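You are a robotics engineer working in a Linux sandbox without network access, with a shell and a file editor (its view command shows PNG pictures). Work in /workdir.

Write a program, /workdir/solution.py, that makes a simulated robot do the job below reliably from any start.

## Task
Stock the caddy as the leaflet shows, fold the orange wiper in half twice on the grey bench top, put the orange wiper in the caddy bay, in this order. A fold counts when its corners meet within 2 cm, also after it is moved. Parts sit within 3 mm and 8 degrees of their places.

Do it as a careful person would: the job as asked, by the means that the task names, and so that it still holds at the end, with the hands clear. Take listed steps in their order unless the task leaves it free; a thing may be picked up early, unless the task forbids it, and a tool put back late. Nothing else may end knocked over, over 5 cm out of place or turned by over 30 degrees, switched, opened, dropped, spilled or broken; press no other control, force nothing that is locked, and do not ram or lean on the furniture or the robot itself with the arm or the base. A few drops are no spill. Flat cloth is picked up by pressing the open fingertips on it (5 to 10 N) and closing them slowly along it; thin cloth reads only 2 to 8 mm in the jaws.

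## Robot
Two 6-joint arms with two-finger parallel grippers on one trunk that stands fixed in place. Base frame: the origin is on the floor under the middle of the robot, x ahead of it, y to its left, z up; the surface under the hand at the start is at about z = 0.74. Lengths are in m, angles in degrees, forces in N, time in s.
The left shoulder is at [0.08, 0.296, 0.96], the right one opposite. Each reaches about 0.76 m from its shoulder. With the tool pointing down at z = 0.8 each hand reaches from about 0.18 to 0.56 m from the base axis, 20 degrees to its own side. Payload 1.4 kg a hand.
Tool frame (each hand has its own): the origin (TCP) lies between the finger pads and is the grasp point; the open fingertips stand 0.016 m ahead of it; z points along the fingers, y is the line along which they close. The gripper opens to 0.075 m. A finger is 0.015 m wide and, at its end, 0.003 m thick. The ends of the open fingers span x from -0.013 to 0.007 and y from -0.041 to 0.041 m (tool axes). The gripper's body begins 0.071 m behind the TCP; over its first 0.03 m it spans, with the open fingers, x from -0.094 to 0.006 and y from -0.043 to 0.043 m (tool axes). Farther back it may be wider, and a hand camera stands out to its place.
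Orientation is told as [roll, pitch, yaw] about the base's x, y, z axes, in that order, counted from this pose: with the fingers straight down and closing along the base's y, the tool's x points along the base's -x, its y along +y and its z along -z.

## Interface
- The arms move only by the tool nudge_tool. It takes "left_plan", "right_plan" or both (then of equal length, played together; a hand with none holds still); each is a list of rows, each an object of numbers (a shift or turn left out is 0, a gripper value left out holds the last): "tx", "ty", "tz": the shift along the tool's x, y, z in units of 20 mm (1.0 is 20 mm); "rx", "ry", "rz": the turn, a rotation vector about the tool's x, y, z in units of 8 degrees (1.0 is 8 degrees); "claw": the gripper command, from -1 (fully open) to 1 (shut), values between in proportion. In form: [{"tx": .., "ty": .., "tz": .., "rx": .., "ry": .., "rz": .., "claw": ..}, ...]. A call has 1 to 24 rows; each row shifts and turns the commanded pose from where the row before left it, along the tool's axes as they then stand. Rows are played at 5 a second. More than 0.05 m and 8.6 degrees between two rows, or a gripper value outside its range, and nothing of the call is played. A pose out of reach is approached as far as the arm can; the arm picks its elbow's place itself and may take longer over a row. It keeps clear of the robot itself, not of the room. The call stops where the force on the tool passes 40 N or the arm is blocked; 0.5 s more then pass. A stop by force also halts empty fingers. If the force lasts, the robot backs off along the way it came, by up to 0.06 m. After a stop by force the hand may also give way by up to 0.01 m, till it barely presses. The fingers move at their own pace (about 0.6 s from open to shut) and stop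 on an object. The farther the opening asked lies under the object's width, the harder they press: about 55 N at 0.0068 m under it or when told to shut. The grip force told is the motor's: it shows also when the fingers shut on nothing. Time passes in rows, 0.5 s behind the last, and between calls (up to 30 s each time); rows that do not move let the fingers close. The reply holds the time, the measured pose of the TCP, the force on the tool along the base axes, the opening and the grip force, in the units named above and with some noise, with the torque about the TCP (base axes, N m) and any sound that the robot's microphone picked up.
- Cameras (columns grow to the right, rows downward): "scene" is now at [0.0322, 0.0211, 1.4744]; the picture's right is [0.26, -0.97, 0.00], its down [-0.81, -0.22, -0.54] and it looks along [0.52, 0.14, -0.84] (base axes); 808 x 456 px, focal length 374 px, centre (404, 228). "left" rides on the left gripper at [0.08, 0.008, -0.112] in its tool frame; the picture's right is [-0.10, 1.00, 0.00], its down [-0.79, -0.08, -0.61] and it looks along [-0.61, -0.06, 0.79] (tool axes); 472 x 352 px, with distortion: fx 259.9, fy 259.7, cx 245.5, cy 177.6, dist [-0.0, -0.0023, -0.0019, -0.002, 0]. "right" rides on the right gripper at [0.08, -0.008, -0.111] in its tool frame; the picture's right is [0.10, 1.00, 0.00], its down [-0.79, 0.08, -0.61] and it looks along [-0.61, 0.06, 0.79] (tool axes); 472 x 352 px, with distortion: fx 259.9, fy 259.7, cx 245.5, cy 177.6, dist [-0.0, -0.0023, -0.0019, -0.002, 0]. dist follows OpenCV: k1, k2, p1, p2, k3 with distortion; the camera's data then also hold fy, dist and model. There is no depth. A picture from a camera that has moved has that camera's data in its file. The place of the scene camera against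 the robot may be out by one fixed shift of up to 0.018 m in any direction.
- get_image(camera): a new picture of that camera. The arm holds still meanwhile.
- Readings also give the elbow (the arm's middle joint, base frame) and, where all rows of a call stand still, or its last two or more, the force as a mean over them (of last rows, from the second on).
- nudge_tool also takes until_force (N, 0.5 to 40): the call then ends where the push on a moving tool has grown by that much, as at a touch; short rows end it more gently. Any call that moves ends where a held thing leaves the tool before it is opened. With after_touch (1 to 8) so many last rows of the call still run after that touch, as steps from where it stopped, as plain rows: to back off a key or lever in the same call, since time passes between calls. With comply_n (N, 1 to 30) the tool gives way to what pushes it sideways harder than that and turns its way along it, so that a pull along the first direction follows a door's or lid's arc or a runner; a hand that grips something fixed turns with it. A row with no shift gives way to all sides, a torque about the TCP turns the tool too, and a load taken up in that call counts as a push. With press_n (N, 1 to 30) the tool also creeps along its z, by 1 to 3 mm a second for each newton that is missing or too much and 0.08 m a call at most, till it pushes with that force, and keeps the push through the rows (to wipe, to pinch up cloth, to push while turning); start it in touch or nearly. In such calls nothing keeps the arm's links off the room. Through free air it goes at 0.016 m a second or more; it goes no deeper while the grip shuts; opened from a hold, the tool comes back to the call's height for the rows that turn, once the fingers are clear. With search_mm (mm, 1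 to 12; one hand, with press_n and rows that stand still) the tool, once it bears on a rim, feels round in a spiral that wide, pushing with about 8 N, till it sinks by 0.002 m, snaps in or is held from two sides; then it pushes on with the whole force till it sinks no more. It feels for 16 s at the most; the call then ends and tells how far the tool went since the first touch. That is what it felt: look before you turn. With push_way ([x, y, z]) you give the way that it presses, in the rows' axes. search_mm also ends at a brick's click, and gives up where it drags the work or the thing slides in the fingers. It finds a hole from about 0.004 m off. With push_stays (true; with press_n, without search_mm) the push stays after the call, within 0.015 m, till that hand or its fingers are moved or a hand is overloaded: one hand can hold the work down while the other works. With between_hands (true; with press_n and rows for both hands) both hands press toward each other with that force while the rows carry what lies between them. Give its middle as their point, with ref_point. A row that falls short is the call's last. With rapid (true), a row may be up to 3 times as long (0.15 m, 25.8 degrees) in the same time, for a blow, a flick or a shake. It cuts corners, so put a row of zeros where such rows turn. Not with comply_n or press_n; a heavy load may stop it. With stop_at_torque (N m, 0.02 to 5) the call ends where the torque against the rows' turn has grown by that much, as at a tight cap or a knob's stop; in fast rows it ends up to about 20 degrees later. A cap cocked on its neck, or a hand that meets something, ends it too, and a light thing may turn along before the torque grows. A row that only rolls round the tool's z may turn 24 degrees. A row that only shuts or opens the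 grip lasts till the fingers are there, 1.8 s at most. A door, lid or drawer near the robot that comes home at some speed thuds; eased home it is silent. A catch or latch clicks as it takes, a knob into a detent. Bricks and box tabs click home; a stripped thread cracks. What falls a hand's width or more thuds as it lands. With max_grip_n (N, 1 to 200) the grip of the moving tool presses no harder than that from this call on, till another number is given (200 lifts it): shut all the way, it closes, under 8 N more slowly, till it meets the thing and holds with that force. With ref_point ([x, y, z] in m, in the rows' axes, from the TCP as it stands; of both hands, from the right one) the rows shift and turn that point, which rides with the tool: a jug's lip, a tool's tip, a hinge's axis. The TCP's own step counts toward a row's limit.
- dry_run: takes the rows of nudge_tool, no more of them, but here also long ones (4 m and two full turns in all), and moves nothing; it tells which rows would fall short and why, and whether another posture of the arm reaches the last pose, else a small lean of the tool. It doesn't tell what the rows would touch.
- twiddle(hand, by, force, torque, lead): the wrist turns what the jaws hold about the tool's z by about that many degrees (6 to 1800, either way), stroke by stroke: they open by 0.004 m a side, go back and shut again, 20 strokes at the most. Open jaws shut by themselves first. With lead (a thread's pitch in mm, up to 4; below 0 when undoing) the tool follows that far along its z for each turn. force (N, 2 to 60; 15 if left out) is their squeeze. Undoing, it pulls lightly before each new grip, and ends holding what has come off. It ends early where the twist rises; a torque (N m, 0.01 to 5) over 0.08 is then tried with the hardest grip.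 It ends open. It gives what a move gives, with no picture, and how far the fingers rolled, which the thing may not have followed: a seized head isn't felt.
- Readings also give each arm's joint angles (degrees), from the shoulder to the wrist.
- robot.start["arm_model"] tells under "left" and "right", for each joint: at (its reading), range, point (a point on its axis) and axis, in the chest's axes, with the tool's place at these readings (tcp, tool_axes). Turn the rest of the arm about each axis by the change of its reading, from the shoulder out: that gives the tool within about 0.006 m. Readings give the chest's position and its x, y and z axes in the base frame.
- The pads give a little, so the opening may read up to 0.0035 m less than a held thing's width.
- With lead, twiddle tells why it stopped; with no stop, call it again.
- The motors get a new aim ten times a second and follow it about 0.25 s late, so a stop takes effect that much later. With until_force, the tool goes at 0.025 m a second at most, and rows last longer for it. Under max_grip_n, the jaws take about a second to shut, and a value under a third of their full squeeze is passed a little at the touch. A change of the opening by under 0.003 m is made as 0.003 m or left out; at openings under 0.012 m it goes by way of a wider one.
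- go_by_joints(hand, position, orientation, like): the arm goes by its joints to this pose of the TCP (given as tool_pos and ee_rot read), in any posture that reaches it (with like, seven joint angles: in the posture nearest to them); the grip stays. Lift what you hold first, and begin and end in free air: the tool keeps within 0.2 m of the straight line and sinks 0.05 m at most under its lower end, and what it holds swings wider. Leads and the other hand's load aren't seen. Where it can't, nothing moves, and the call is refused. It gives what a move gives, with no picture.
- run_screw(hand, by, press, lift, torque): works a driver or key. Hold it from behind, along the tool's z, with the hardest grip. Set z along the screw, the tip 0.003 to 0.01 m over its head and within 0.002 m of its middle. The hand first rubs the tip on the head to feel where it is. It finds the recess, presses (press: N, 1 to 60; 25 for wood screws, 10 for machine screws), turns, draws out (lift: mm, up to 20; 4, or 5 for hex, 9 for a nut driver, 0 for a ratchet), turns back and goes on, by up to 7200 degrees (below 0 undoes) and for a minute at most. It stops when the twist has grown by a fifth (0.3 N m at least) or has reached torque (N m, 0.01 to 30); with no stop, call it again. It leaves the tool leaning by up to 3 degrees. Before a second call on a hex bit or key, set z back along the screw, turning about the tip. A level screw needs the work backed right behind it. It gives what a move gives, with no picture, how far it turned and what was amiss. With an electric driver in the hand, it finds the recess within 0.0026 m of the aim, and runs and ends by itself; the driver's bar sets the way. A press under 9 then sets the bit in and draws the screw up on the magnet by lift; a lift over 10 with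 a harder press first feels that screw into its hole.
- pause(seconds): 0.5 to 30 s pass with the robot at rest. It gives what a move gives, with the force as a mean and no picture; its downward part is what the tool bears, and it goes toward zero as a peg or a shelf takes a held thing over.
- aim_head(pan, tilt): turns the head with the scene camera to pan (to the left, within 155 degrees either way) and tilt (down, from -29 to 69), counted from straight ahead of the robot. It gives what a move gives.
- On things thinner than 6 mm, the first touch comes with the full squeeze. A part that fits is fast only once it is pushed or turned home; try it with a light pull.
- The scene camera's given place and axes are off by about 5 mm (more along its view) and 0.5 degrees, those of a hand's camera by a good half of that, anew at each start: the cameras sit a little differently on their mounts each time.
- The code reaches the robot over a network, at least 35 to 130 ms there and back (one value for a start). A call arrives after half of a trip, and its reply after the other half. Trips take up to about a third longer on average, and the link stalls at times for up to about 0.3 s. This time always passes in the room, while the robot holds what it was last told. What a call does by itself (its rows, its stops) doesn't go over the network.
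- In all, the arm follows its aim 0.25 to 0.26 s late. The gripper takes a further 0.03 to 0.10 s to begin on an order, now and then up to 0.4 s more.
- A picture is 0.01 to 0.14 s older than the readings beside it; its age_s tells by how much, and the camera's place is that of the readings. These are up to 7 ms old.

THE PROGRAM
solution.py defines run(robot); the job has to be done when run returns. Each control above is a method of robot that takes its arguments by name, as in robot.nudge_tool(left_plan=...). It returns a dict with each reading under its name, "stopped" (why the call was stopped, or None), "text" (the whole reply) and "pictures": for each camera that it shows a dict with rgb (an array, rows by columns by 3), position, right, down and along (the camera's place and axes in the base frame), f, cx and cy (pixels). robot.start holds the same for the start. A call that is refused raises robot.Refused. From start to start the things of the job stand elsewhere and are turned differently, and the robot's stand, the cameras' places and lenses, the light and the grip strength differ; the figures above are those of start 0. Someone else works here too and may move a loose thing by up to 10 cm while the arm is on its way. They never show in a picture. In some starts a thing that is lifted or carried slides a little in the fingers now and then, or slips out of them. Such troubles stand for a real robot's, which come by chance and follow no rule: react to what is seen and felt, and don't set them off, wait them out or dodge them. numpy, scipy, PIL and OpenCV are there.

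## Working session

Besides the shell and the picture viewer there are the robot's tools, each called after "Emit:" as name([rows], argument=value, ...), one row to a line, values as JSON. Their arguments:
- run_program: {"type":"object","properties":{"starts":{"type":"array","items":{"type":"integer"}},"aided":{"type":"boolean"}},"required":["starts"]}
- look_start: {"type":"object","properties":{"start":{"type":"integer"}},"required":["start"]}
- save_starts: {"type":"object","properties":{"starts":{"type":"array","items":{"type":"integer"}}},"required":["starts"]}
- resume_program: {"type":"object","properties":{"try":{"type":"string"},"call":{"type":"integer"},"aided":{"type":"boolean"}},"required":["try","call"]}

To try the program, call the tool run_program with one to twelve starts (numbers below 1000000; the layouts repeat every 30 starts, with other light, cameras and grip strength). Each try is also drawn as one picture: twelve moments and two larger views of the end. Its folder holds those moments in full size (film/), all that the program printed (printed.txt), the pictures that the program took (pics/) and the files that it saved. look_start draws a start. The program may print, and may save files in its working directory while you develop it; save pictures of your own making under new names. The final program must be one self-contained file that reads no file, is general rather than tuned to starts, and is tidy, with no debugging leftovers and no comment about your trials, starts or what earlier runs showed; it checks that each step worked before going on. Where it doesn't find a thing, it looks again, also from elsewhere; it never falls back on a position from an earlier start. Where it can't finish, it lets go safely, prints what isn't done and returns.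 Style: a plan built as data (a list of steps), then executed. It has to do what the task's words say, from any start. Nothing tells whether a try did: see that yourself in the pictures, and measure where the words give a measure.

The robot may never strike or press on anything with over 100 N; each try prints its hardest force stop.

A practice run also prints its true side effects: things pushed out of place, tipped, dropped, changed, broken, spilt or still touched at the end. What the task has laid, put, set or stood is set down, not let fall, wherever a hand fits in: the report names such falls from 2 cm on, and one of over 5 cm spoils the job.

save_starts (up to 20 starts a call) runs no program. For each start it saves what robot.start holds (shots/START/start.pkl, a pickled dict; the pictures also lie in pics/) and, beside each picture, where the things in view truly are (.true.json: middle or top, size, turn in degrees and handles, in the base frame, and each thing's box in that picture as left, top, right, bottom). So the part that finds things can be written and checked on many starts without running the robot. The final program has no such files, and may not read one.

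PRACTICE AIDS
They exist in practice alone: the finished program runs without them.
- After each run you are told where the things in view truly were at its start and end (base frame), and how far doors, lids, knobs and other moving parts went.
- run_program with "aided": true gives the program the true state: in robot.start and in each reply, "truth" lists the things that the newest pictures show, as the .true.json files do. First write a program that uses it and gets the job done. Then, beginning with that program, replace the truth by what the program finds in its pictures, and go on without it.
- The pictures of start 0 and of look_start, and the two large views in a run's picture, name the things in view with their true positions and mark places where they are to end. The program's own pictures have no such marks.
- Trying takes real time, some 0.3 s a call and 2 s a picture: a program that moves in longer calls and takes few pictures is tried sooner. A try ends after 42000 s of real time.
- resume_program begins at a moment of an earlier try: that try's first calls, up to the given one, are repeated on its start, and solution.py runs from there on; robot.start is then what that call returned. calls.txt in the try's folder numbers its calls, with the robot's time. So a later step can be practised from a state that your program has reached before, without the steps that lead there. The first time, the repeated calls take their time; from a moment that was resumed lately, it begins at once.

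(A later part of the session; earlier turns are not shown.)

View /workdir/view/v.png

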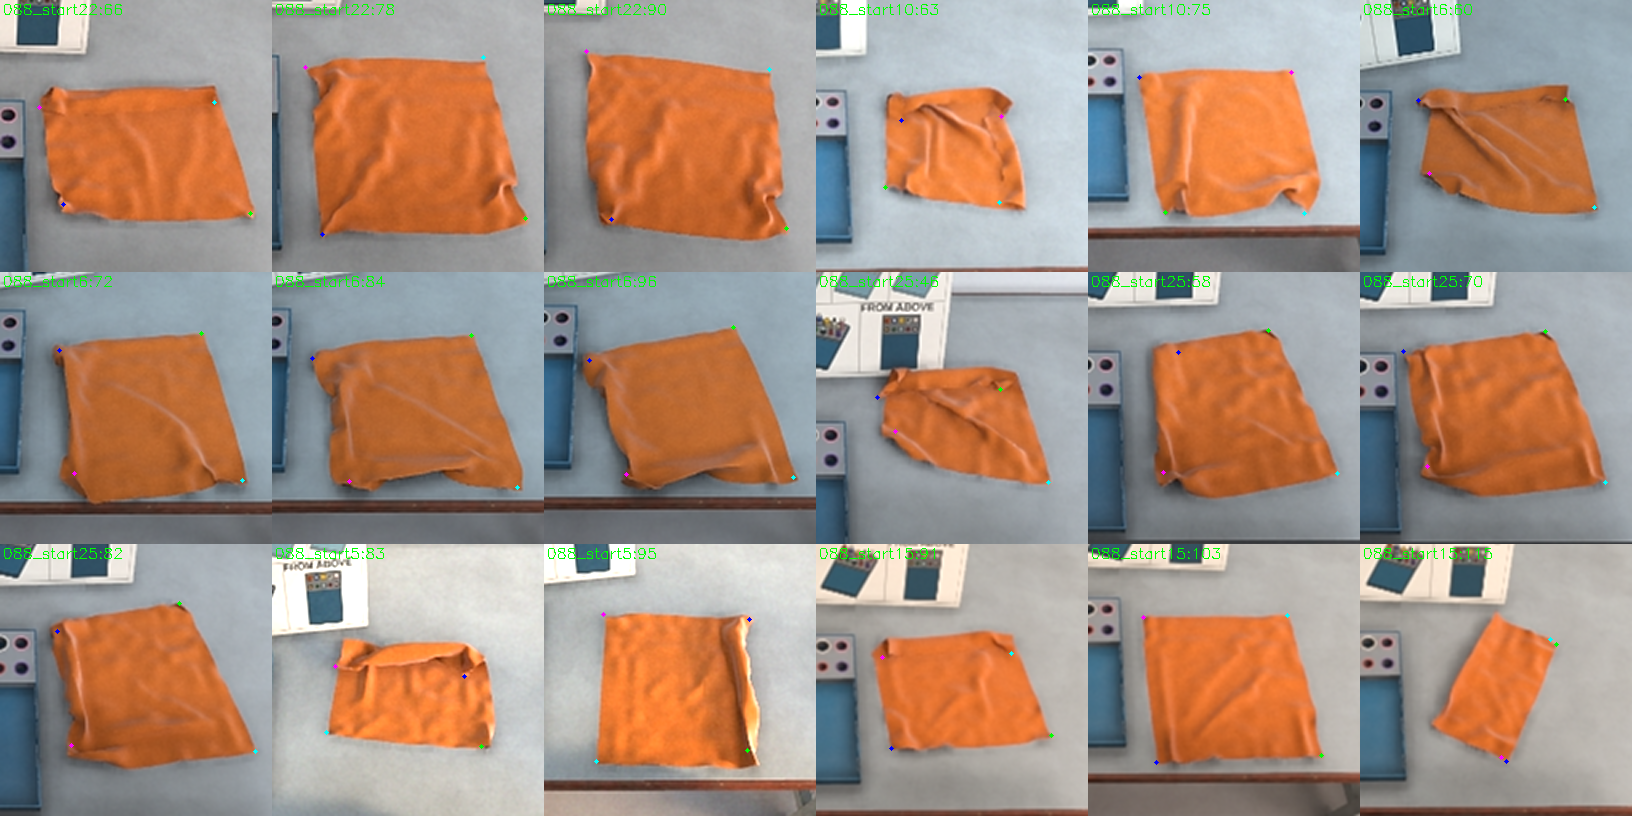

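```bash
cd /workdir/dev; cat c20.py c21.py c26.py; sed -n '/^class Rig/,$p' src/10_arm.py
```

```text
RISE,STROKE,OPEN=0.003,0.022,0.016
def run(robot):
    rig,caddy=dev_setup(robot,park=False); rig.look('scene'); room=dev_room(caddy); room.parts={}; W('base')
    t=tips(rig); ways={'left':unit(at_height(t['right']-t['left'],0))}; ways['right']=-ways['left']
    poses={h:at_tip(at_height(t[h],WIPER_Z+PLY),rig.arms[h].pose[:3,:3]) for h in SIDE}
    miss=touch_down(rig,poses,dict.fromkeys(SIDE,LIGHT_TOUCH)); rig.look('scene'); W('placed')
    openings=np.r_[0.006,0.012,np.full(7,OPEN)]; runs=np.r_[0,0,0,np.linspace(0,STROKE,6)]+openings/2
    rises=np.minimum(np.arange(1,10)/3,1)*RISE+0.24*openings/2
    rig.move({h:[shifted(rig.arms[h].pose,UP*rise-ways[h]*run) for run,rise in zip(runs,rises)] for h in SIDE},opening=OPEN)
    dbg('tips',tips(rig)); rig.look_round(); W('swept')
    rig.shift(dict.fromkeys(SIDE,0.04*UP),rest=3); rig.look_round(); FE('up')
def run(robot):
    rig,caddy=dev_setup(robot,park=False); rig.look('scene'); room=dev_room(caddy); room.parts={}; W('base')
    for k in range(6):
        rig.take(robot.pause(seconds=0.5)); rig.look('scene'); W('wait')
    t=tips(rig); lead_wiper(rig,room,{h:line(t[h],t[h]+[0.28,0,0.03],5) for h in SIDE},{h:tool_axes(0,50) for h in SIDE})
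    for k in range(4):
        rig.take(robot.pause(seconds=0.5)); rig.look('scene'); W('fwd')
    rig.look_round()
    dbg('span',stretch(rig,0.29)); rig.take(robot.pause(seconds=1)); rig.look_round(); W('taut')
OP,WT,REL=0.045,18,8
def spread_on(rig,holds,weight):
    misses=touch_down(rig,{h:k.pose(1) for h,k in holds.items()},dict.fromkeys(holds,weight)); [rig.look(h) for h in holds]; W('placed')
    n=int(max(k.pinch.opening for k in holds.values())/0.006)
    ops={h:line(0.004,k.pinch.opening,n) for h,k in holds.items()}
    ways={h:[shifted(k.pose(1-e/k.pinch.opening),misses[h]) for e in ops[h]] for h,k in holds.items()}
    forces={h:[weight*(-0.5*unit(k.pinch.draw)-UP)]*n for h,k in holds.items()}
    rig.press(ways,forces,ops,rest=2); [rig.look(h) for h in holds]; W('opened')
    lift_off(rig,dict.fromkeys(holds,weight))
def run(robot):
    rig,caddy=dev_setup(robot,park=False); rig.look('scene'); room=dev_room(caddy); room.parts={}
    o=survey(rig,'strip'); hem=hem_toward(o,-90,-1); H='right'
    inward=hem.inward; inset=0.012
    pinch=Pinch(hem.middle+0.002*UP+(inset+OP/2)*inward,inward,OP,inward*OP/2)
    goal=Hem.straight({'left':np.array([0.33,-0.27,WIPER_Z]),'right':np.array([0.476,-0.27,WIPER_Z])},level(90))
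    holds=choose_holds(room,{H:[pinch]}); hover_over(rig,room,holds,0.03); holds=close_on(rig,holds,{H:WT})
    def end_at(goal): return choose_holds(room,{H:[holds[H].pinch.moved(taking(hem.middle,heading_of(goal.inward)-heading_of(inward),goal.middle+0.004*UP))]})
    ends=end_at(goal); axes={H:ends[H].pose(1)[:3,:3]}
    g=inset+OP; L=0.292-g; U=0.146-g
    def tr(goal,st): return {H:[goal.middle+a*goal.inward+z*UP for a,z in st]}
    raise_wiper(rig,room,{H:tr(goal,[(-0.05,L+0.02)])[H][0]},axes); rig.look_round(); W('hanging')
    lead_wiper(rig,room,tr(goal,[(-0.03,L),(0.0,L-0.015),(0.04,L-0.04),(0.08,L-0.07),(0.12,L-0.10),(0.146,U+0.025),(0.155,U+0.005)]),axes,step=0.02)
    rig.look_round(); c=W('top')
    lo=c[np.argsort(c[:,2])[:2]].mean(0); off=at_height(lo-goal.corners['left'],0); dbg('off',off)
    goal=Hem.straight({h:p+off for h,p in goal.corners.items()},goal.inward); ends=end_at(goal)
    lead_wiper(rig,room,tr(goal,[(0.146,U),(0.146-0.6*U,0.7*U),(g,0.018)]),axes,step=0.015)
    spread_on(rig,ends,REL); park(rig,room,[H]); survey(rig,'square')
class Rig:
    """The robot, moved and read in corrected poses."""

    def __init__(self, robot):
        self.robot = robot
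        self.arms = {hand: Arm(hand) for hand in SIDE}
        self.scene_error = np.eye(4)
        self.take(robot.start)
        for arm in self.arms.values():
            arm.rebase(arm.lag)

    def take(self, reply, ways=None):
        for hand, arm in self.arms.items():
            arm.take(reply, (ways or {}).get(hand, ()))
        return reply

    def play(self, ways, openings=None, forces=None, rest=0, **options):
        """Take hands through equally many poses as read; tells why it stopped, if it did.

        openings and forces hold, for some of the hands, one value for each pose.
        """
        openings, forces = openings or {}, forces or {}
        steps = {hand: list(self.arms[hand].steps(way, forces.get(hand, [None] * len(way)))) for hand, way in ways.items()}
        plans, lasts = {hand: [] for hand in ways}, [self.arms[hand].command for hand in ways]
        for index, commands in enumerate(zip(*([command for _, _, command in each] for each in steps.values()))):
            for hand, last, poses in zip(ways, lasts, spread(lasts, commands, 0.049, 8.5)):
                jaws = {"claw": claw_for(openings[hand][index])} if hand in openings else {}
                plans[hand] += [{**row_between(*pair), **jaws} for pair in zip([last] + poses, poses)]
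            lasts = commands
        before = {hand: self.arms[hand].angles for hand in ways}
        total = len(next(iter(plans.values()))) + rest
        for part in np.array_split(np.arange(total), -(-total // 24)):
            rows = {f"{hand}_plan": [(plan + [{}] * rest)[k] for k in part] for hand, plan in plans.items()}
            reply = self.robot.nudge_tool(**rows, **options)
            stopped = reply["stopped"] or ("out of reach" if "out of reach" in reply["text"] else None)
            if stopped:
                break
        self.take(reply, {hand: [aim for aim, _, _ in each] for hand, each in steps.items() if not stopped})
        for hand, each in steps.items():
            arm = self.arms[hand]
            arm.aim, arm.lag, arm.command = each[-1]
            dbg_move(self, hand, reply, options)  #dbg
            if stopped:
                arm.rebase(np.zeros(6))
            elif hand not in forces:
                moved = (np.abs(arm.angles - before[hand]) > 0.1) & (np.abs(arm.lag) >= FRICTION)
                lag = np.clip(joints_at(hand, arm.command) - arm.angles, -1.6 * FRICTION, 1.6 * FRICTION)
                arm.rebase(lag + 0.25 * moved * (np.sign(arm.lag) * FRICTION - lag))
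        return stopped

    def glide(self, ways, step=0.038, jaws=None, **options):
        """Take hands through equally many poses as read, in steps of a length; jaws tells their openings."""
        fine = {hand: [pose_at(hand, self.arms[hand].aim)] for hand in ways}
        for goals in zip(*ways.values()):
            for hand, poses in zip(ways, spread([each[-1] for each in fine.values()], goals, step, min(7.0, 400 * step))):
                fine[hand] += poses
        openings = {hand: [opening] * len(fine[hand]) for hand, opening in (jaws or {}).items()}
        return self.play({hand: poses[1:] for hand, poses in fine.items()}, openings, **options)

    def move(self, ways, **options):
        return self.glide({hand: [self.arms[hand].as_read(pose) for pose in way] for hand, way in ways.items()},
                          **options)

    def shift(self, shifts, **options):
        return self.move({hand: [shifted(self.arms[hand].pose, by)] for hand, by in shifts.items()}, **options)

    def settle(self, poses, within=0.001, tries=3, **options):
        """Move hands to poses, and again where they have come to rest beside them."""
        for _ in range(tries):
            off = {hand: [pose] for hand, pose in poses.items()
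                   if (np.array(gap(self.arms[hand].pose, pose)) > (within, 0.7)).any()}
            if off:
                halves = {hand: [blend(self.arms[hand].pose, way[0], 0.6)] + way for hand, way in off.items()}
                self.move(halves, **options)

    def press(self, ways, forces, openings=None, **options):
        """Take hands through poses in touch with something, one row each, while they press with forces."""
        return self.play({hand: [self.arms[hand].as_read(pose) for pose in way] for hand, way in ways.items()},
                         openings, forces, **options)

    def swing(self, goals, **options):
        """Take hands to poses by turning their joints evenly, never sinking below both ends."""
        ways = {}
        for hand, goal in goals.items():
            arm = self.arms[hand]
            last = arm.as_read(goal)
            way = [pose_at(hand, arm.aim + share * (joints_at(hand, last) - arm.aim)) for share in (0.25, 0.5, 0.75)]
            floor = min(lowest_of(arm.read), lowest_of(last))
            ways[hand] = [shifted(pose, UP * max(0, floor - lowest_of(pose))) for pose in way] + [last]
        return self.glide(ways, **options)

    def look(self, camera):
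        view = View(self.robot.get_image(camera=camera)["pictures"][camera])
        if camera == "scene":
            view.pose = view.given @ self.scene_error
        else:
            arm = self.arms[camera]
            view.read, view.slack, view.tool, view.opening = arm.read, arm.slack, arm.pose, arm.opening
            view.pose = arm.error_at(arm.read) @ view.given @ arm.camera_error
        view.arms_in_view = [arm.balls for hand, arm in self.arms.items() if hand != camera]
        dbg_view(self, camera, view)  #dbg
        return view

    def look_round(self):
        return [self.look(camera) for camera in ("scene", *SIDE)]
```

```bash
cd /workdir/dev; cat src/40_room.py src/00_head.py
```

```text
# ---------------------------------------------------------------- keeping clear

# Balls along an arm: shares of shoulder, elbow and the two wrist points, and the radius.
ARM_BALLS = np.array([(0, 1 - s, s, 0, 0.045) for s in np.linspace(0, 1.06, 6)] + [(0, 0, 0.3, 0.7, 0.042)])
WRIST_MOTOR = 0.055, 0.03
TRUNK = (-0.3, -0.44, 0.825), (0.166, 0.44, 0.94)
# The leaflet's frame stands in the middle of its lower edge and leans back with it.
LEAFLET_LEAN, LEAFLET_BOX = 35.0, ((0, -0.215, -0.02), (0.3, 0.215, 0.33))
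TWEAKS = np.array(list(product(range(-70, 71, 10), range(-70, 71, 10), (-30, 0, 30))), float)


def other(hand):
    return "left" if hand == "right" else "right"


def box_distance(points, low, high):
    outside = np.maximum(np.subtract(low, points), points - high)
    return np.linalg.norm(np.maximum(outside, 0), axis=-1) + np.minimum(outside.max(-1), 0)


def arm_balls(hand, points, axes, opening):
    """Middles and radii of balls that fill hand and arm at these tool points and axes."""
    balls = hand_balls(hand, opening)
    joints = arm_points(hand, solve_arm(hand, points, axes)[0])
    root, _, first, second = np.moveaxis(joints, -2, 0)
    motor = second + WRIST_MOTOR[0] * unit(np.cross(second - first, np.cross(UP, root - arm_root(hand))))
    middles = [points[..., None, :] + balls[:, :3] @ np.swapaxes(axes, -1, -2), ARM_BALLS[:, :4] @ joints, motor[..., None, :]]
    return np.concatenate(middles, -2), np.r_[balls[:, 3], ARM_BALLS[:, 4], WRIST_MOTOR[1]]


def balls_at(hand, pose, opening=0.04):
    return arm_balls(hand, pose[:3, 3], pose[:3, :3], opening)


def balls_apart(balls, others):
    """The least gap between an arm in many postures and the other one, with the berth that the robot keeps."""
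    (middles, radii), (other_middles, other_radii) = balls, others
    berth = np.select([radii > 0.04, radii > 0.025], [0.02, 0.008])
    gaps = (cdist(middles.reshape(-1, 3), other_middles) - other_radii - berth).min(1)
    return (gaps.reshape(middles.shape[:-1]) - radii - berth).min(-1)


@dataclass
class Room:
    """What stands on and around the bench."""

    caddy: np.ndarray
    front: float
    wall: float
    leaflet: np.ndarray
    parts: dict = field(default_factory=dict)

    def distance(self, points, but=None):
        """How far points are from everything other than the bench top."""
        local = carry(np.linalg.inv(self.caddy), points)
        outer = box_distance(local, np.r_[-CADDY_HALF, 0], np.r_[CADDY_HALF, DECK_Z])
        bay = box_distance(local - BAY_MIDDLE, (-BAY_HALF, -BAY_HALF, 0), (BAY_HALF, BAY_HALF, 2))
        gaps = [np.maximum(outer, -bay), self.wall - points[..., 1], box_distance(points, *TRUNK),
                box_distance(carry(np.linalg.inv(self.leaflet), points), *LEAFLET_BOX)]
        return np.min(gaps + [part.distance(points) for kind, part in self.parts.items() if kind != but], 0)

    def clearance(self, balls, but=None):
        """The least gap that balls leave; the fingers' small ones may come down to the bench."""
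        middles, radii = balls
        above = np.where(radii > 0.0075, middles[..., 2] - BENCH_Z, np.inf)
        return (np.minimum(self.distance(middles, but), above) - radii).min(-1)


def crowding(gaps, wanted):
    """A cost that is nothing at the wanted gap and steep toward no gap."""
    return 30 * (np.maximum(wanted - gaps, 0) / wanted) ** 2 + 300 * (gaps < 0.15 * wanted)


def plan_track(room, hand, wishes, others, opening, free_end, berth):
    """Poses that keep the wished fingertip places, turned as little as reach and clearance need.

    The first wish is where the hand is; others lists the other arm's balls at each wish.
    """
    turns = Rotation.from_rotvec(TWEAKS, degrees=True).as_matrix()
    changes = cdist(TWEAKS, TWEAKS, "sqeuclidean") / 20**2
    sizes = (TWEAKS**2).sum(1) / 35**2
    total, layers = np.where(sizes > 0, np.inf, 0), []
    for wish, beside in zip(wishes[1:], others[1:]):
        axes = turns @ wish[:3, :3]
        points = tip_of(wish) - tip_in(axes)
        fits = in_reach(hand, points, axes, spare=0.012, room=6)
        costs = sizes + 2000 + 5000 * np.maximum(0.012 - solve_arm(hand, points, axes)[1], 0)
        if fits.any():
            balls = arm_balls(hand, points[fits], axes[fits], opening)
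            costs[fits] = (sizes[fits] + crowding(room.clearance(balls), 0.02 + berth)
                           + crowding(balls_apart(balls, beside) - 0.01, 0.025 + 2 * berth))
        through = total[:, None] + changes
        layers.append((through.argmin(0), points, axes))
        total = through.min(0) + costs
    choice, track = total.argmin() if free_end else sizes.argmin(), []
    dbg('track', hand, len(wishes), round(total[choice], 1))  #dbg
    for before, points, axes in reversed(layers):
        track.insert(0, pose_of(points[choice], axes[choice]))
        choice = before[choice]
    return track


def plan_tracks(rig, room, wishes, free_end, jaws, berth):
    """Tracks for one hand or both through equally many wished poses."""
    count = len(next(iter(wishes.values())))
    tracks = {hand: [arm.pose] + list(wishes.get(hand, [arm.pose] * count)) for hand, arm in rig.arms.items()}
    for hand in wishes:
        beside = [balls_at(other(hand), pose) for pose in tracks[other(hand)]]
        widest = max(rig.arms[hand].opening, jaws.get(hand, 0))
        tracks[hand][1:] = plan_track(room, hand, tracks[hand], beside, widest, free_end, berth)
    balls = {hand: [balls_at(hand, pose, rig.arms[hand].opening) for pose in track] for hand, track in tracks.items()}
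    for gaps in [list(map(balls_apart, *balls.values()))] + [list(map(room.clearance, balls[hand])) for hand in wishes]:
        if min(gaps) < min(gaps[0] - 0.003, 0.0):
            dbg('gaps', np.round(gaps, 3))  #dbg
            raise Trouble("there is no free way for the arms")
    return {hand: tracks[hand][1:] for hand in wishes}


def follow(rig, room, wishes, free_end=True, **options):
    """Take hands through wished poses; where the robot refuses a posture, go on with a wider berth."""
    for berth in (0.0, 0.015, 0.03):
        tracks = plan_tracks(rig, room, wishes, free_end, options.get("jaws", {}), berth)
        stopped = rig.move(tracks, **options)
        if stopped != "out of reach":
            break
        done = np.argmin(sum(cdist([tip_of(pose) for pose in way], [tip_of(rig.arms[hand].pose)])
                             for hand, way in wishes.items()))
        wishes = {hand: way[done:] for hand, way in wishes.items()}
    if stopped or max(gap(rig.arms[hand].pose, track[-1])[0] for hand, track in tracks.items()) > 0.045:
        raise Trouble(f"a move was cut short ({stopped or 'out of reach'})")


def heading_for(hand, pose):
    """The tool's heading if it were stood upright, counted from the way that its arm points."""
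    x, z = pose[:3, 0], pose[:3, 2]
    radial = heading_of(pose[:3, 3] - arm_root(hand))
    return radial + wrapped(heading_of(-x - x[2] / (1 - z[2]) * (z - UP)) - radial)


def turning(hand, start, end, share):
    """Axes part of the way between two poses, going round by the side that the wrist allows."""
    first, last = heading_for(hand, start), heading_for(hand, end)
    untwisted = blend(start @ turn_about_z(first), end @ turn_about_z(last), share)
    return (untwisted @ turn_about_z(-first - share * (last - first)))[:3, :3]


def tip_in(axes):
    """The point between the fingertips' rear edges, at the height of their lowest point, from the TCP."""
    return axes @ (FINGER_END + [0.007, 0, 0]) - UP * 0.015 * np.maximum(axes[..., 2:, 0], 0)


def tip_of(pose):
    return pose[:3, 3] + tip_in(pose[:3, :3])


def at_tip(tip, axes):
    return pose_of(tip - tip_in(axes), axes)


def arch(hand, start, end, height, count=8):
    """Wished poses that rise to a height, cross over and come down."""
    first, last = tip_of(start), tip_of(end)
    tops = [at_height(tip, max(tip[2], height)) for tip in (first, last)]
    shares = np.linspace(0, 1, count - 1)
    return [at_tip(tops[0] + share * (tops[1] - tops[0]), turning(hand, start, end, share)) for share in shares] + [end]


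def travel(rig, room, goals, height=BENCH_Z + 0.13, **options):
    """Take hands to poses: over an arch of a height, or directly where they are close by."""
    gaps = np.array([gap(rig.arms[hand].pose, goal) for hand, goal in goals.items()])
    close_by = (gaps < (0.06, 50)).all()
    ways = {hand: arch(hand, rig.arms[hand].pose, goal, 0 if close_by else height, 3 if close_by else 8) for hand, goal in goals.items()}
    follow(rig, room, ways, free_end=False, **options)


"""Stock the press care caddy, fold the orange wiper twice and lay it in the caddy's bay.

Lengths are in metres and angles in degrees unless a name says otherwise. A pose is a
4 x 4 matrix in the base frame. The arms' readings are some degrees off, so the program
first fits their errors to pictures of the caddy's deck and then works in corrected poses.
"""

from contextlib import suppress
from dataclasses import dataclass, field, replace
from functools import cached_property, partial
from itertools import permutations, product

import cv2
import numpy as np
from scipy import ndimage
from scipy.optimize import least_squares
from scipy.spatial.distance import cdist
from scipy.spatial.transform import Rotation

BENCH_Z = 0.74
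UP = np.array([0.0, 0.0, 1.0])


class Trouble(Exception):
    """A step could not be done."""


# ---------------------------------------------------------------- poses


def pose_of(point, axes=np.eye(3)):
    pose = np.eye(4)
    pose[:3, :3], pose[:3, 3] = axes, point
    return pose


def small_motion(six):
    """The pose given by a shift and a rotation vector in radians."""
    return pose_of(six[:3], Rotation.from_rotvec(six[3:6]).as_matrix())


def turn_about_z(angle):
    return small_motion([0, 0, 0, 0, 0, np.radians(angle)])


def six_of(pose):
    return np.r_[pose[:3, 3], Rotation.from_matrix(pose[:3, :3]).as_rotvec()]


def between(start, end):
    """The end pose as seen from the start pose."""
    return np.linalg.solve(start, end)


def carry(pose, points):
    return np.asarray(points) @ pose[:3, :3].T + pose[:3, 3]


def shifted(pose, by):
    return pose_of(pose[:3, 3] + by, pose[:3, :3])


def blend(start, end, share):
    turn = Rotation.from_matrix(start[:3, :3].T @ end[:3, :3]).as_rotvec()
    axes = start[:3, :3] @ Rotation.from_rotvec(turn * share).as_matrix()
    return pose_of(start[:3, 3] + share * (end[:3, 3] - start[:3, 3]), axes)


def gap(start, end):
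    """Distance and angle between two poses."""
    six = six_of(between(start, end))
    return np.linalg.norm(six[:3]), np.degrees(np.linalg.norm(six[3:]))


def unit(vector):
    vector = np.asarray(vector, float)
    return vector / np.maximum(np.linalg.norm(vector, axis=-1, keepdims=True), 1e-12)


def level(heading):
    """The level unit vector with this heading."""
    angle = np.radians(heading)
    return np.stack([np.cos(angle), np.sin(angle), 0 * angle], -1)


def heading_of(vector):
    return np.degrees(np.arctan2(vector[..., 1], vector[..., 0]))


def wrapped(angle):
    return (angle + 180) % 360 - 180


def at_height(point, z):
    return np.array([point[0], point[1], z])


def tool_axes(heading, lean, roll=0.0):
    """Axes of a tool whose fingers lean from straight down toward a heading."""
    angles = np.stack(np.broadcast_arrays(roll, -np.asarray(lean), heading), -1)
    return Rotation.from_euler("xyz", angles, degrees=True).as_matrix() * [-1, 1, -1]


def tool_pose(point, heading, lean, roll=0.0):
    return pose_of(point, tool_axes(heading, lean, roll))
```

```bash
cd /workdir/dev; cat > c38.py <<'E'
WEIGHT=2.0
def sweep(rig, room, hand, pin, strokes):
    helper=other(hand); ways=level(np.arange(0,180,30))
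    def stroking(start,end): return [Pinch(start,way,0.016,end-start) for way in ways]
    pinned=choose_holds(room,{helper:[Pinch(pin,way) for way in ways[::2]]+[Pinch(pin,level(30))], hand: stroking(*strokes[0])})
    hover_over(rig,room,pinned,0.03)
    touch_down(rig,{helper:pinned[helper].pose()},{helper:9.0})
    for start,end in strokes:
        hold=choose_holds(room,{hand:stroking(start,end)},rig.arms[helper].balls)[hand]
        travel(rig,room,{hand:shifted(hold.pose(),0.025*UP)},height=BENCH_Z+0.04,jaws={hand:0.016})
        miss=touch_down(rig,{hand:hold.pose()},{hand:WEIGHT})[hand]
        count=int(np.linalg.norm(end-start)/0.012)+1
        rig.press({hand:[shifted(hold.pose(),miss*UP*0+share*(end-start)) for share in line(0,1,count)]},{hand:[WEIGHT*(0.7*unit(end-start)-UP)]*count})
        dbg('swept',np.round(1e3*(tips(rig)[hand]-end),1),rig.arms[hand].force,'pin',np.round(1e3*(tips(rig)[helper]-pin),1),rig.arms[helper].force)
        rig.shift({hand:0.025*UP}); rig.look('scene'); W('swept'); dbg('# stroke')
    lift_off(rig,{helper:9.0},0.04)
def run(robot):
    rig,caddy=dev_setup(robot,park=False); room=dev_room(caddy)
    o=survey(rig,'before')
    for hand in ('right','left'):
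        near,far=hem_toward(o,180),hem_toward(o,0)
        a,b=near.corners[hand],far.corners[other(hand)]; mid=o.frame.mean(0)
        pin=mid-0.35*((a+b)/2-mid)
        ends=[b,(a+b)/2,a,b+0.3*(far.corners[hand]-b)]
        sweep(rig,room,hand,pin,[(pin+0.11*unit(e-pin),e+0.04*unit(e-pin)) for e in ends])
        park(rig,room); o=survey(rig,'half')
    lies_flat(o)
E
python3 build.py c38.py 10
```

```text
(no output)
```

Emit:
resume_program(try="086_start10", call=100, aided=true)

```text
start 10: the program ran to its end; ended at 247 s after 37 calls; force stops 0; side effects: none; picture: runs/089_start10/film.png
truly, at the start (base frame, m): oil bottle middle [0.657, 0.218, 0.784], turned -141.0 degrees; spirit bottle middle [0.432, 0.379, 0.778], turned 60.0 degrees; grease pot middle [0.621, 0.282, 0.764], turned 175.0 degrees; polish bottle middle [0.462, 0.266, 0.774], turned -141.0 degrees; brass brush middle [0.516, 0.292, 0.781], turned -58.0 degrees; go gauge middle [0.35, 0.187, 0.773], turned -100.0 degrees; loupe middle [0.541, 0.198, 0.761], turned 136.0 degrees; no-go gauge middle [0.447, 0.313, 0.773], turned -69.0 degrees; bristle brush middle [0.448, 0.192, 0.781], turned -62.0 degrees; orange wiper middle [0.545, -0.233, 0.762], its own corners [[0.55, -0.249, 0.741], [0.5, -0.331, 0.749], [0.569, -0.22, 0.741], [0.552, -0.126, 0.741]], 21% lying open; grey bench top top [0.648, -0.16, 0.74], turned -90.0 degrees; caddy bay top [0.448, 0.055, 0.744], turned -90.0 degrees; care caddy middle [0.498, 0.055, 0.752], turned -90.0 degrees
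truly, at the end (base frame, m): oil bottle middle [0.657, 0.218, 0.784], turned -141.0 degrees; spirit bottle middle [0.432, 0.379, 0.778], turned 60.0 degrees; grease pot middle [0.621, 0.282, 0.764], turned 175.0 degrees; polish bottle middle [0.462, 0.266, 0.774], turned -141.0 degrees; swab tube middle [0.716, 0.376, 0.78], turned 49.0 degrees; brass brush middle [0.516, 0.292, 0.781], turned -58.0 degrees; go gauge middle [0.35, 0.187, 0.773], turned -100.0 degrees; loupe middle [0.541, 0.198, 0.761], turned 136.0 degrees; no-go gauge middle [0.447, 0.313, 0.773], turned -69.0 degrees; bristle brush middle [0.448, 0.192, 0.781], turned -62.0 degrees; orange wiper middle [0.523, -0.262, 0.743], its own corners [[0.667, -0.405, 0.745], [0.574, -0.177, 0.751], [0.371, -0.129, 0.746], [0.393, -0.402, 0.752]], 84% lying open; grey bench top top [0.648, -0.16, 0.74], turned -90.0 degrees; caddy bay top [0.448, 0.055, 0.744], turned -90.0 degrees
```

```bash
cd /workdir/dev; R=$(ls ../runs | tail -1); grep -E "swept \[-?[ 0-9.-]*\] \[|Error|TROUB|chosen|misfit|Trouble" ../runs/$R/log.txt | cut -c1-200; tail -3 ../runs/$R/log.txt | cut -c1-250; python3 sc.py x $(python3 cyc.py $R:before,stroke,half) 6 1.5 85
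```

```text
[1s c1 t184.0] chosen 11.3 [(-30, 50, array([ 0.4973, -0.2005])), (30, 45, array([ 0.5634, -0.2885]))]
[15s c6 t195.4] chosen 3.3 [(30, 45, array([ 0.5634, -0.2885]))]
[38s c10 t203.1] swept [-1.5 -3.7 -2.9] [-1.1  0.5  0.4] pin [-1.  -3.2 -2.6] [-3.6  1.3 10.7]
[41s c12 t203.9] chosen 0.0 [(0, 0, array([ 0.5026, -0.3104]))]
[69s c17 t214.3] swept [-6.7 -4.9 -9.4] [3.6 0.8 2.8] pin [-0.7 -2.8 -2.5] [-1.1  0.4  8.1]
[71s c19 t215.0] chosen 0.7 [(-30, -20, array([ 0.4374, -0.2928]))]
[97s c25 t226.8] swept [ 7.1  3.4 -0.4] [2.3 0.7 2.6] pin [-0.6 -2.7 -2.5] [-1.4  0.6  9.1]
[101s c27 t227.5] chosen 2.8 [(30, 40, array([ 0.5841, -0.2681]))]
[127s c32 t237.8] swept [-0.3  3.3  0.6] [ 0.2 -0.4  1.2] pin [-0.5 -2.8 -2.6] [-1.   0.9  8.4]
    raise Trouble("the hands cannot take the wiper where it lies")
<run_path>.Trouble: the hands cannot take the wiper where it lies
    raise Trouble("the hands cannot take the wiper where it lies")
<run_path>.Trouble: the hands cannot take the wiper where it lies
```

View /workdir/view/v.png

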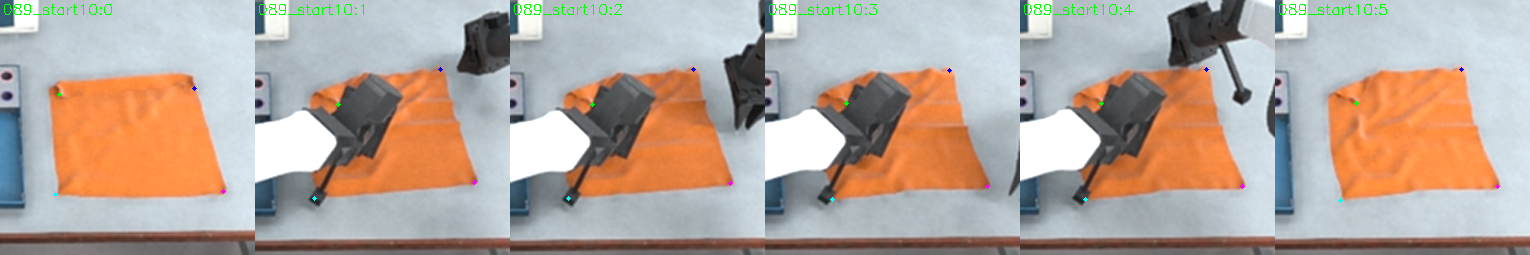

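```bash
cd /workdir/dev; grep -n -E "wiper|width|closed" ../runs/088_start15/log.txt | tail -22 | cut -c1-210; ls ../runs/088_start15 | grep '^v1[1-4]' | tr '\n' ' '; python3 mm.py 6 0.85 088_start15:116,117,118,119,120,121,122,123,124,125,126,127
```

```text
291:[1569s c330 t609.6] wiper placed [[0.331, -0.218, 0.741], [0.578, -0.352, 0.757], [0.595, -0.34, 0.743], [0.338, -0.211, 0.741]] 0.46 0.771 sides [0.01  0.281 0.025 0.288]
293:[1579s c333 t612.7] wiper opened [[0.331, -0.218, 0.741], [0.576, -0.355, 0.746], [0.591, -0.348, 0.743], [0.338, -0.211, 0.741]] 0.47 0.768 sides [0.01  0.281 0.017 0.288]
299:[1590s c336 t621.3] wiper # strip [[0.331, -0.218, 0.741], [0.576, -0.355, 0.746], [0.591, -0.348, 0.742], [0.338, -0.211, 0.741]] 0.48 0.77 sides [0.01  0.281 0.017 0.288]
314:[1629s c350 t641.6] closed [0.0037, 0.0068]
315:[1629s c350 t641.6] wiper closed [[0.346, -0.217, 0.741], [0.576, -0.354, 0.746], [0.591, -0.348, 0.743], [0.346, -0.203, 0.742]] 0.45 0.77 sides [0.014 0.268 0.016 0.285]
318:[1663s c354 t651.1] wiper hanging [[0.247, -0.118, 0.929], [0.273, -0.109, 0.755], [0.284, -0.099, 0.748], [0.243, -0.064, 0.952]] 0.1 1.043 sides [0.059 0.176 0.016 0.211]
323:[1683s c358 t656.4] wiper top [[0.506, -0.259, 0.741], [0.358, -0.12, 0.743], [0.357, -0.115, 0.744], [0.481, -0.197, 0.757]] 0.23 0.842 sides [0.069 0.203 0.005 0.149]
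325:[1683s c358 t656.4] width 0.1843137477988232
328:[1719s c361 t667.4] wiper hanging [[0.244, -0.118, 0.937], [0.281, -0.108, 0.755], [0.284, -0.094, 0.751], [0.244, -0.067, 0.954]] 0.1 1.041 sides [0.054 0.186 0.015 0.209]
333:[1735s c365 t672.7] wiper top [[0.499, -0.25, 0.741], [0.35, -0.119, 0.749], [0.348, -0.116, 0.753], [0.485, -0.186, 0.746]] 0.23 0.837 sides [0.066 0.199 0.005 0.154]
335:[1735s c365 t672.7] width 0.1767463855669313
338:[1761s c368 t683.9] wiper hanging [[0.24, -0.113, 0.933], [0.277, -0.103, 0.752], [0.28, -0.092, 0.749], [0.242, -0.062, 0.95]] 0.1 1.038 sides [0.054 0.185 0.012 0.207]
343:[1782s c372 t689.5] wiper top [[0.493, -0.256, 0.743], [0.354, -0.115, 0.741], [0.357, -0.107, 0.746], [0.478, -0.191, 0.756]] 0.22 0.843 sides [0.068 0.198 0.01  0.148]
345:[1782s c372 t689.5] width 0.17707934615453103
348:[1810s c375 t700.5] wiper hanging [[0.245, -0.119, 0.934], [0.283, -0.105, 0.752], [0.286, -0.092, 0.751], [0.256, -0.068, 0.948]] 0.09 1.04 sides [0.054 0.186 0.013 0.201]
353:[1826s c379 t705.9] wiper top [[0.488, -0.253, 0.746], [0.351, -0.114, 0.746], [0.352, -0.108, 0.75], [0.478, -0.189, 0.754]] 0.23 0.843 sides [0.065 0.195 0.007 0.15 ]
355:[1826s c379 t705.9] width 0.17831391937516786
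367:[1870s c390 t719.2] wiper placed [[0.447, -0.204, 0.751], [0.355, -0.109, 0.748], [0.364, -0.105, 0.771], [0.455, -0.144, 0.746]] 0.18 0.782 sides [0.061 0.132 0.025 0.102]
369:[1882s c393 t722.4] wiper opened [[0.449, -0.205, 0.745], [0.347, -0.108, 0.741], [0.345, -0.089, 0.744], [0.452, -0.133, 0.746]] 0.19 0.783 sides [0.072 0.141 0.019 0.116]
375:[1894s c396 t730.9] wiper # square [[0.449, -0.205, 0.745], [0.347, -0.106, 0.741], [0.346, -0.09, 0.746], [0.452, -0.133, 0.746]] 0.2 0.783 sides [0.072 0.142 0.017 0.114]
393:    raise Trouble("the hands cannot take the wiper where it lies")
394:<run_path>.Trouble: the hands cannot take the wiper where it lies
v110_scene.pkl v111_left.pkl v112_right.pkl v113_left.pkl v114_right.pkl v115_scene.pkl v116_left.pkl v117_right.pkl v118_left.pkl v119_right.pkl v120_left.pkl v121_right.pkl v122_scene.pkl v123_scene.pkl v124_left.pkl v125_right.pkl v126_scene.pkl v127_scene.pkl v128_left.pkl v129_right.pkl v130_scene.pkl v131_scene.pkl v132_left.pkl v133_right.pkl v134_scene.pkl v135_scene.pkl v136_left.pkl v137_right.pkl v138_scene.pkl v139_left.pkl v140_right.pkl v141_left.pkl v142_right.pkl v143_left.pkl v144_right.pkl v145_scene.pkl 
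```

View /workdir/view/v.png

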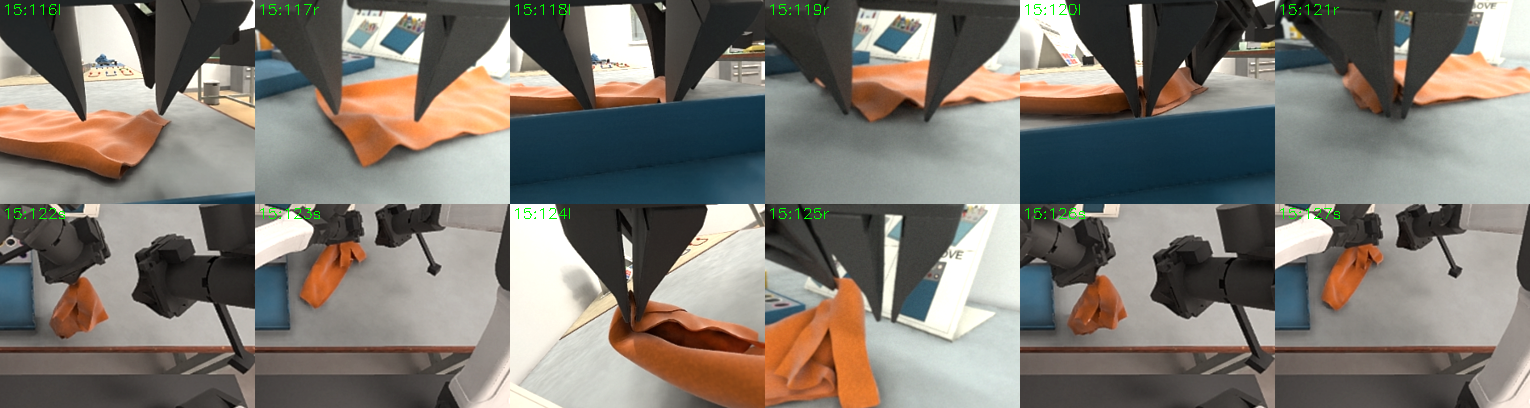

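```bash
cd /workdir/dev; grep -E "^c34[2-9]|^c35[0-4]" ../runs/088_start15/moves.txt | cut -c1-330; sed -n '/^class Arm/,/^class Rig/p' src/10_arm.py
```

```text
c342 t634.4 left at [ 0.4112 -0.1058  0.7637] off [-1.7 -0.6 -1.6] [ 0.13  0.18  0.06 -0.12 -0.11  0.18] F [ 1.1 -1.3 -1.2] open 0.046 {} None []
c342 t634.4 right at [ 0.3356 -0.2256  0.7631] off [-3.4 -0.5 -2.7] [ 0.01  0.33  0.21  0.2  -0.14 -0.29] F [-0.3  0.1  0.5] open 0.0495 {} None []
c343 t636.1 left at [ 0.4104 -0.1064  0.7575] off [-1.3 -0.2  1.2] [ 0.18 -0.24 -0.01  0.48  0.22 -0.1 ] F [0.2 0.6 6.5] open 0.0462 {} None []
c343 t636.1 right at [ 0.3362 -0.2265  0.7565] off [-2.6 -2.1 -0.3] [-0.12 -0.45  0.3   0.61  0.31  0.09] F [-1.2  0.7  7. ] open 0.0495 {} None []
c346 t639.3 left at [ 0.4201 -0.1119  0.7596] off [-1.5 14.6  1.7] [-0.77 -2.02  2.63  1.02  0.86 -0.01] F [1.6 0.7 2. ] open 0.0139 {} stopped in row 10 (right hand): the held thing left the tool; the commanded pose is now the measured one ['stopped in row 10 (right hand): the held thing left the tool; the commanded pose is now
c346 t639.3 right at [ 0.3408 -0.2316  0.7571] off [-19.9  -7.1   0.4] [-0.49 -3.17  3.25  1.75  0.23  0.13] F [-0.6 -0.4  2.9] open 0.0154 {} stopped in row 10 (right hand): the held thing left the tool; the commanded pose is now the measured one ['stopped in row 10 (right hand): the held thing left the tool; the commanded pose
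c347 t640.5 left at [ 0.4237 -0.1151  0.7594] off [ 1.8 11.1  1.6] [-0.72 -1.62  2.36 -0.21  0.88 -0.05] F [1.  1.9 3.6] open 0.0057 {} stopped in row 3 (right hand): the force on the tool passed its limit at 43 N (the readings are from after the stop); the commanded pose is now the measured one ['stops so far: 1, the hardest at
c347 t640.5 right at [ 0.3414 -0.2324  0.7571] off [-19.6  -6.8   0.4] [-0.25 -3.19  3.04  2.13  0.54  0.09] F [ 0.4 -0.2 -0.3] open 0.0088 {} stopped in row 3 (right hand): the force on the tool passed its limit at 43 N (the readings are from after the stop); the commanded pose is now the measured one ['stops so far: 1, the har
c348 t641.6 left at [ 0.426  -0.1175  0.7597] off [3.6 8.4 2. ] [-0.67 -1.06  1.17  0.32  0.79 -0.19] F [1.2 1.  3.3] open 0.0037 {} stopped in row 3 (right hand): the force on the tool passed its limit at 44 N (the readings are from after the stop); the commanded pose is now the measured one ['stops so far: 2, the hardest at 44
c348 t641.6 right at [ 0.3425 -0.2337  0.7576] off [-18.7  -7.2   0.8] [-0.08 -3.34  2.66  2.87  1.08  0.17] F [ 0.  -0.3  0.6] open 0.0068 {} stopped in row 3 (right hand): the force on the tool passed its limit at 44 N (the readings are from after the stop); the commanded pose is now the measured one ['stops so far: 2, the har
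c351 t642.8 left at [ 0.4245 -0.1154  0.781 ] off [-1.8  1.8 -3.8] [ 0.06  0.07  0.6  -0.28  0.26 -0.01] F [ 1.2 -0.1 -0.9] open 0.0035 {} None ['stops so far: 2, the hardest at 44 N']
c351 t642.8 right at [ 0.3436 -0.233   0.7827] off [ 1.4 -0.4  0.2] [-0.21  0.18  0.1  -0.68 -0.14 -0.03] F [-0.6 -0.8 -0.8] open 0.0068 {} None ['stops so far: 2, the hardest at 44 N']
c352 t648.5 left at [ 0.2853 -0.0866  1.0402] off [-2.2 -2.2 -1.7] [ 0.46  1.   -1.33  1.27  0.18 -0.06] F [ 0.75 -0.77  0.62] open 0.0035 {} None ['stops so far: 2, the hardest at 44 N']
c352 t648.5 right at [ 0.2442 -0.2013  1.0428] off [-0.4  0.1  1.1] [-0.02 -0.13 -0.15  0.13 -0.12 -0.03] F [ 0.37 -0.3   0.78] open 0.0068 {} None ['stops so far: 2, the hardest at 44 N']
class Arm:
    """What is known of one arm: its readings, its fitted errors and how it is commanded.

    The command lies beyond the aimed joint angles by lag, which overcomes the joints' friction.
    """

    hand: str
    errors: np.ndarray = field(default_factory=lambda: np.zeros(12))
    camera_error: np.ndarray = field(default_factory=lambda: np.eye(4))
    lag: np.ndarray = field(default_factory=lambda: np.zeros(6))
    aim: np.ndarray = None
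    command: np.ndarray = None
    read: np.ndarray = None
    angles: np.ndarray = None
    force: np.ndarray = None
    opening: float = FULL_OPENING
    slack: float = 0.0

    def take(self, reply, way=()):
        """Take over the readings after the arm has come along a way of joint angles."""
        roll, pitch, yaw = reply[f"{self.hand}_ee_rot"]
        self.read = tool_pose(reply[f"{self.hand}_tool_pos"], yaw, -pitch, roll)
        angles = joints_at(self.hand, self.read)
        if self.angles is not None:
            between_ends = [each[0] for each in way if abs(each[0] - angles[0]) > 0.5]
            for change in np.diff([self.angles[0], *between_ends, angles[0]]):
                self.slack = np.clip(self.slack - change, -PLAY, PLAY)
        self.angles = angles
        self.force = np.array(reply.get(f"{self.hand}_mean force", reply[f"{self.hand}_contact_force"]))
        self.opening = reply[f"{self.hand}_opening"]

    def rebase(self, lag):
        """Reckon the command anew from the readings."""
        self.aim, self.lag = self.angles, lag
        self.command = pose_at(self.hand, self.angles + lag)

    def steps(self, poses, forces):
        """For each pose as read: the aim, the lag and the command that presses with a force."""
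        aim, lag = self.aim, self.lag
        for pose, force in zip(poses, forces):
            before, aim = aim, joints_at(self.hand, pose)
            lag = np.clip(lag + 10 * (aim - before), np.minimum(lag, -FRICTION), np.maximum(lag, FRICTION))
            give = 0 if force is None else give_under(self.hand, aim, force)
            yield aim, lag, pose_at(self.hand, aim + lag + give)

    def error_at(self, read):
        return reading_error(self.hand, read, self.errors, self.slack)

    def as_read(self, real):
        read = real
        for _ in range(3):
            read = np.linalg.solve(self.error_at(read), real)
        return read

    @property
    def pose(self):
        return self.error_at(self.read) @ self.read

    @property
    def point(self):
        return self.pose[:3, 3]

    @property
    def balls(self):
        return balls_at(self.hand, self.pose, self.opening)


def claw_for(opening):
    return float(np.clip(1 - 2 * opening / FULL_OPENING, -1, 1))


def row_between(start, end):
    six = six_of(between(start, end))
    values = np.r_[six[:3] / 0.02, np.degrees(six[3:]) / 8]
    return dict(zip(("tx", "ty", "tz", "rx", "ry", "rz"), values.tolist()))


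def spread(starts, goals, step, turn):
    """Equally many evenly spaced poses for several hands, from their starts to their goals."""
    gaps = np.array([gap(start, goal) for start, goal in zip(starts, goals)])
    count = max(1, int(np.ceil((gaps / [step, turn]).max() - 1e-6)))
    return [[blend(start, goal, (k + 1) / count) for k in range(count)] for start, goal in zip(starts, goals)]


class Rig:
```

```bash
cd /workdir/runs; ls 074_start25 | grep -v pkl | tr '\n' ' '; echo; for R in $(ls | awk -F_ '$1>=38 && $1<=84'); do L=$(grep -hE "fold1 err" $R/log.txt 2>/dev/null | sed 's/.*\] \([^[]*\) fold1 err/\1/' | grep -vE "cycle|placed|opened" | tail -3 | tr '\n' ';' | cut -c1-170); [ -n "$L" ] && echo "$R $L"; done
```

```text
calls.txt film.png log.txt moves.txt printed.txt solution.py 
038_start25 strip [0.0231 0.0153] all 0.3005;
039_start25 flat [0.2925 0.291 ] all 0.4131;
040_start25 flat0 [0.2925 0.291 ] all 0.4131;
041_start25 flat0 [0.2925 0.291 ] all 0.4131;flat [0.2085 0.2078] all 0.353;
042_start25 flat [0.2925 0.291 ] all 0.4131;
044_start25 flat [0.2925 0.291 ] all 0.4131;
045_start25 flat [0.2925 0.291 ] all 0.4131;strip [0.0443 0.0114] all 0.2973;
046_start25 flat [0.2925 0.291 ] all 0.4131;spread [0.1375 0.17  ] all 0.3001;
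048_start25 flat [0.2925 0.291 ] all 0.4131;spread [0.112  0.0705] all 0.3028;
049_start25 flat [0.2925 0.291 ] all 0.4131;spread [0.1743 0.1881] all 0.3432;strip [0.0269 0.0158] all 0.2974;
050_start25 up [0.0242 0.0216] all 0.2969;
051_start25 flat [0.2925 0.291 ] all 0.4131;spread [0.1914 0.1618] all 0.315;
052_start25 strip [0.0154 0.0188] all 0.2927;square [0.1582 0.0301] all 0.2312;bay [0.0705 0.0314] all 0.1492;
054_start25 strip [0.0154 0.0188] all 0.2927;
055_start25 strip [0.0154 0.0188] all 0.2927;
056_start25 flat [0.2925 0.291 ] all 0.4131;laid [0.0122 0.0254] all 0.293;strip [0.0234 0.0239] all 0.3051;
057_start25 strip [0.0154 0.0188] all 0.2927;
058_start25 strip [0.0154 0.0188] all 0.2927;square [0.0438 0.0777] all 0.1494;
059_start25 strip [0.0154 0.0188] all 0.2927;square [0.0526 0.0751] all 0.1366;
060_start25 strip [0.0154 0.0188] all 0.2927;
061_start25 strip [0.0154 0.0188] all 0.2927;
064_start25 # flat [0.2743 0.278 ] all 0.4;
065_start25 # flat [0.2743 0.278 ] all 0.4;
066_start25 # flat [0.2743 0.278 ] all 0.4;
067_start25 # flat [0.2743 0.278 ] all 0.4;# strip [0.0103 0.0041] all 0.2904;
068_start25 # strip [0.0103 0.0041] all 0.2904;
069_start25 # flat [0.2743 0.278 ] all 0.4;# strip [0.014  0.0028] all 0.2919;
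070_start25 # strip [0.014  0.0028] all 0.2919;
071_start25 # strip [0.014  0.0028] all 0.2919;
072_start25 # strip [0.014  0.0028] all 0.2919;
073_start25 # flat [0.2743 0.278 ] all 0.4;
074_start25 # flat [0.2743 0.278 ] all 0.4;# strip [0.0146 0.0022] all 0.2943;
075_start25 # strip [0.0146 0.0022] all 0.2943;
076_start25 # strip [0.0146 0.0022] all 0.2943;# square [0.021  0.0145] all 0.0369;
078_start25 top [0.0409 0.0168] all 0.2104;top [0.0387 0.0168] all 0.2125;# square [0.0152 0.0314] all 0.0428;
079_start25 # strip [0.0146 0.0022] all 0.2943;
080_start25 # strip [0.0146 0.0022] all 0.2943;
081_start25 # strip [0.0146 0.0022] all 0.2943;
084_start10 # end [0.2583 0.286 ] all 0.4004;
084_start15 # end [0.2856 0.2671] all 0.3836;
084_start22 # end [0.2626 0.2644] all 0.3651;
084_start25 # end [0.254  0.1428] all 0.3234;
084_start5 # end [0.2406 0.1544] all 0.2877;
084_start6 # end [0.2442 0.2473] all 0.3682;
```

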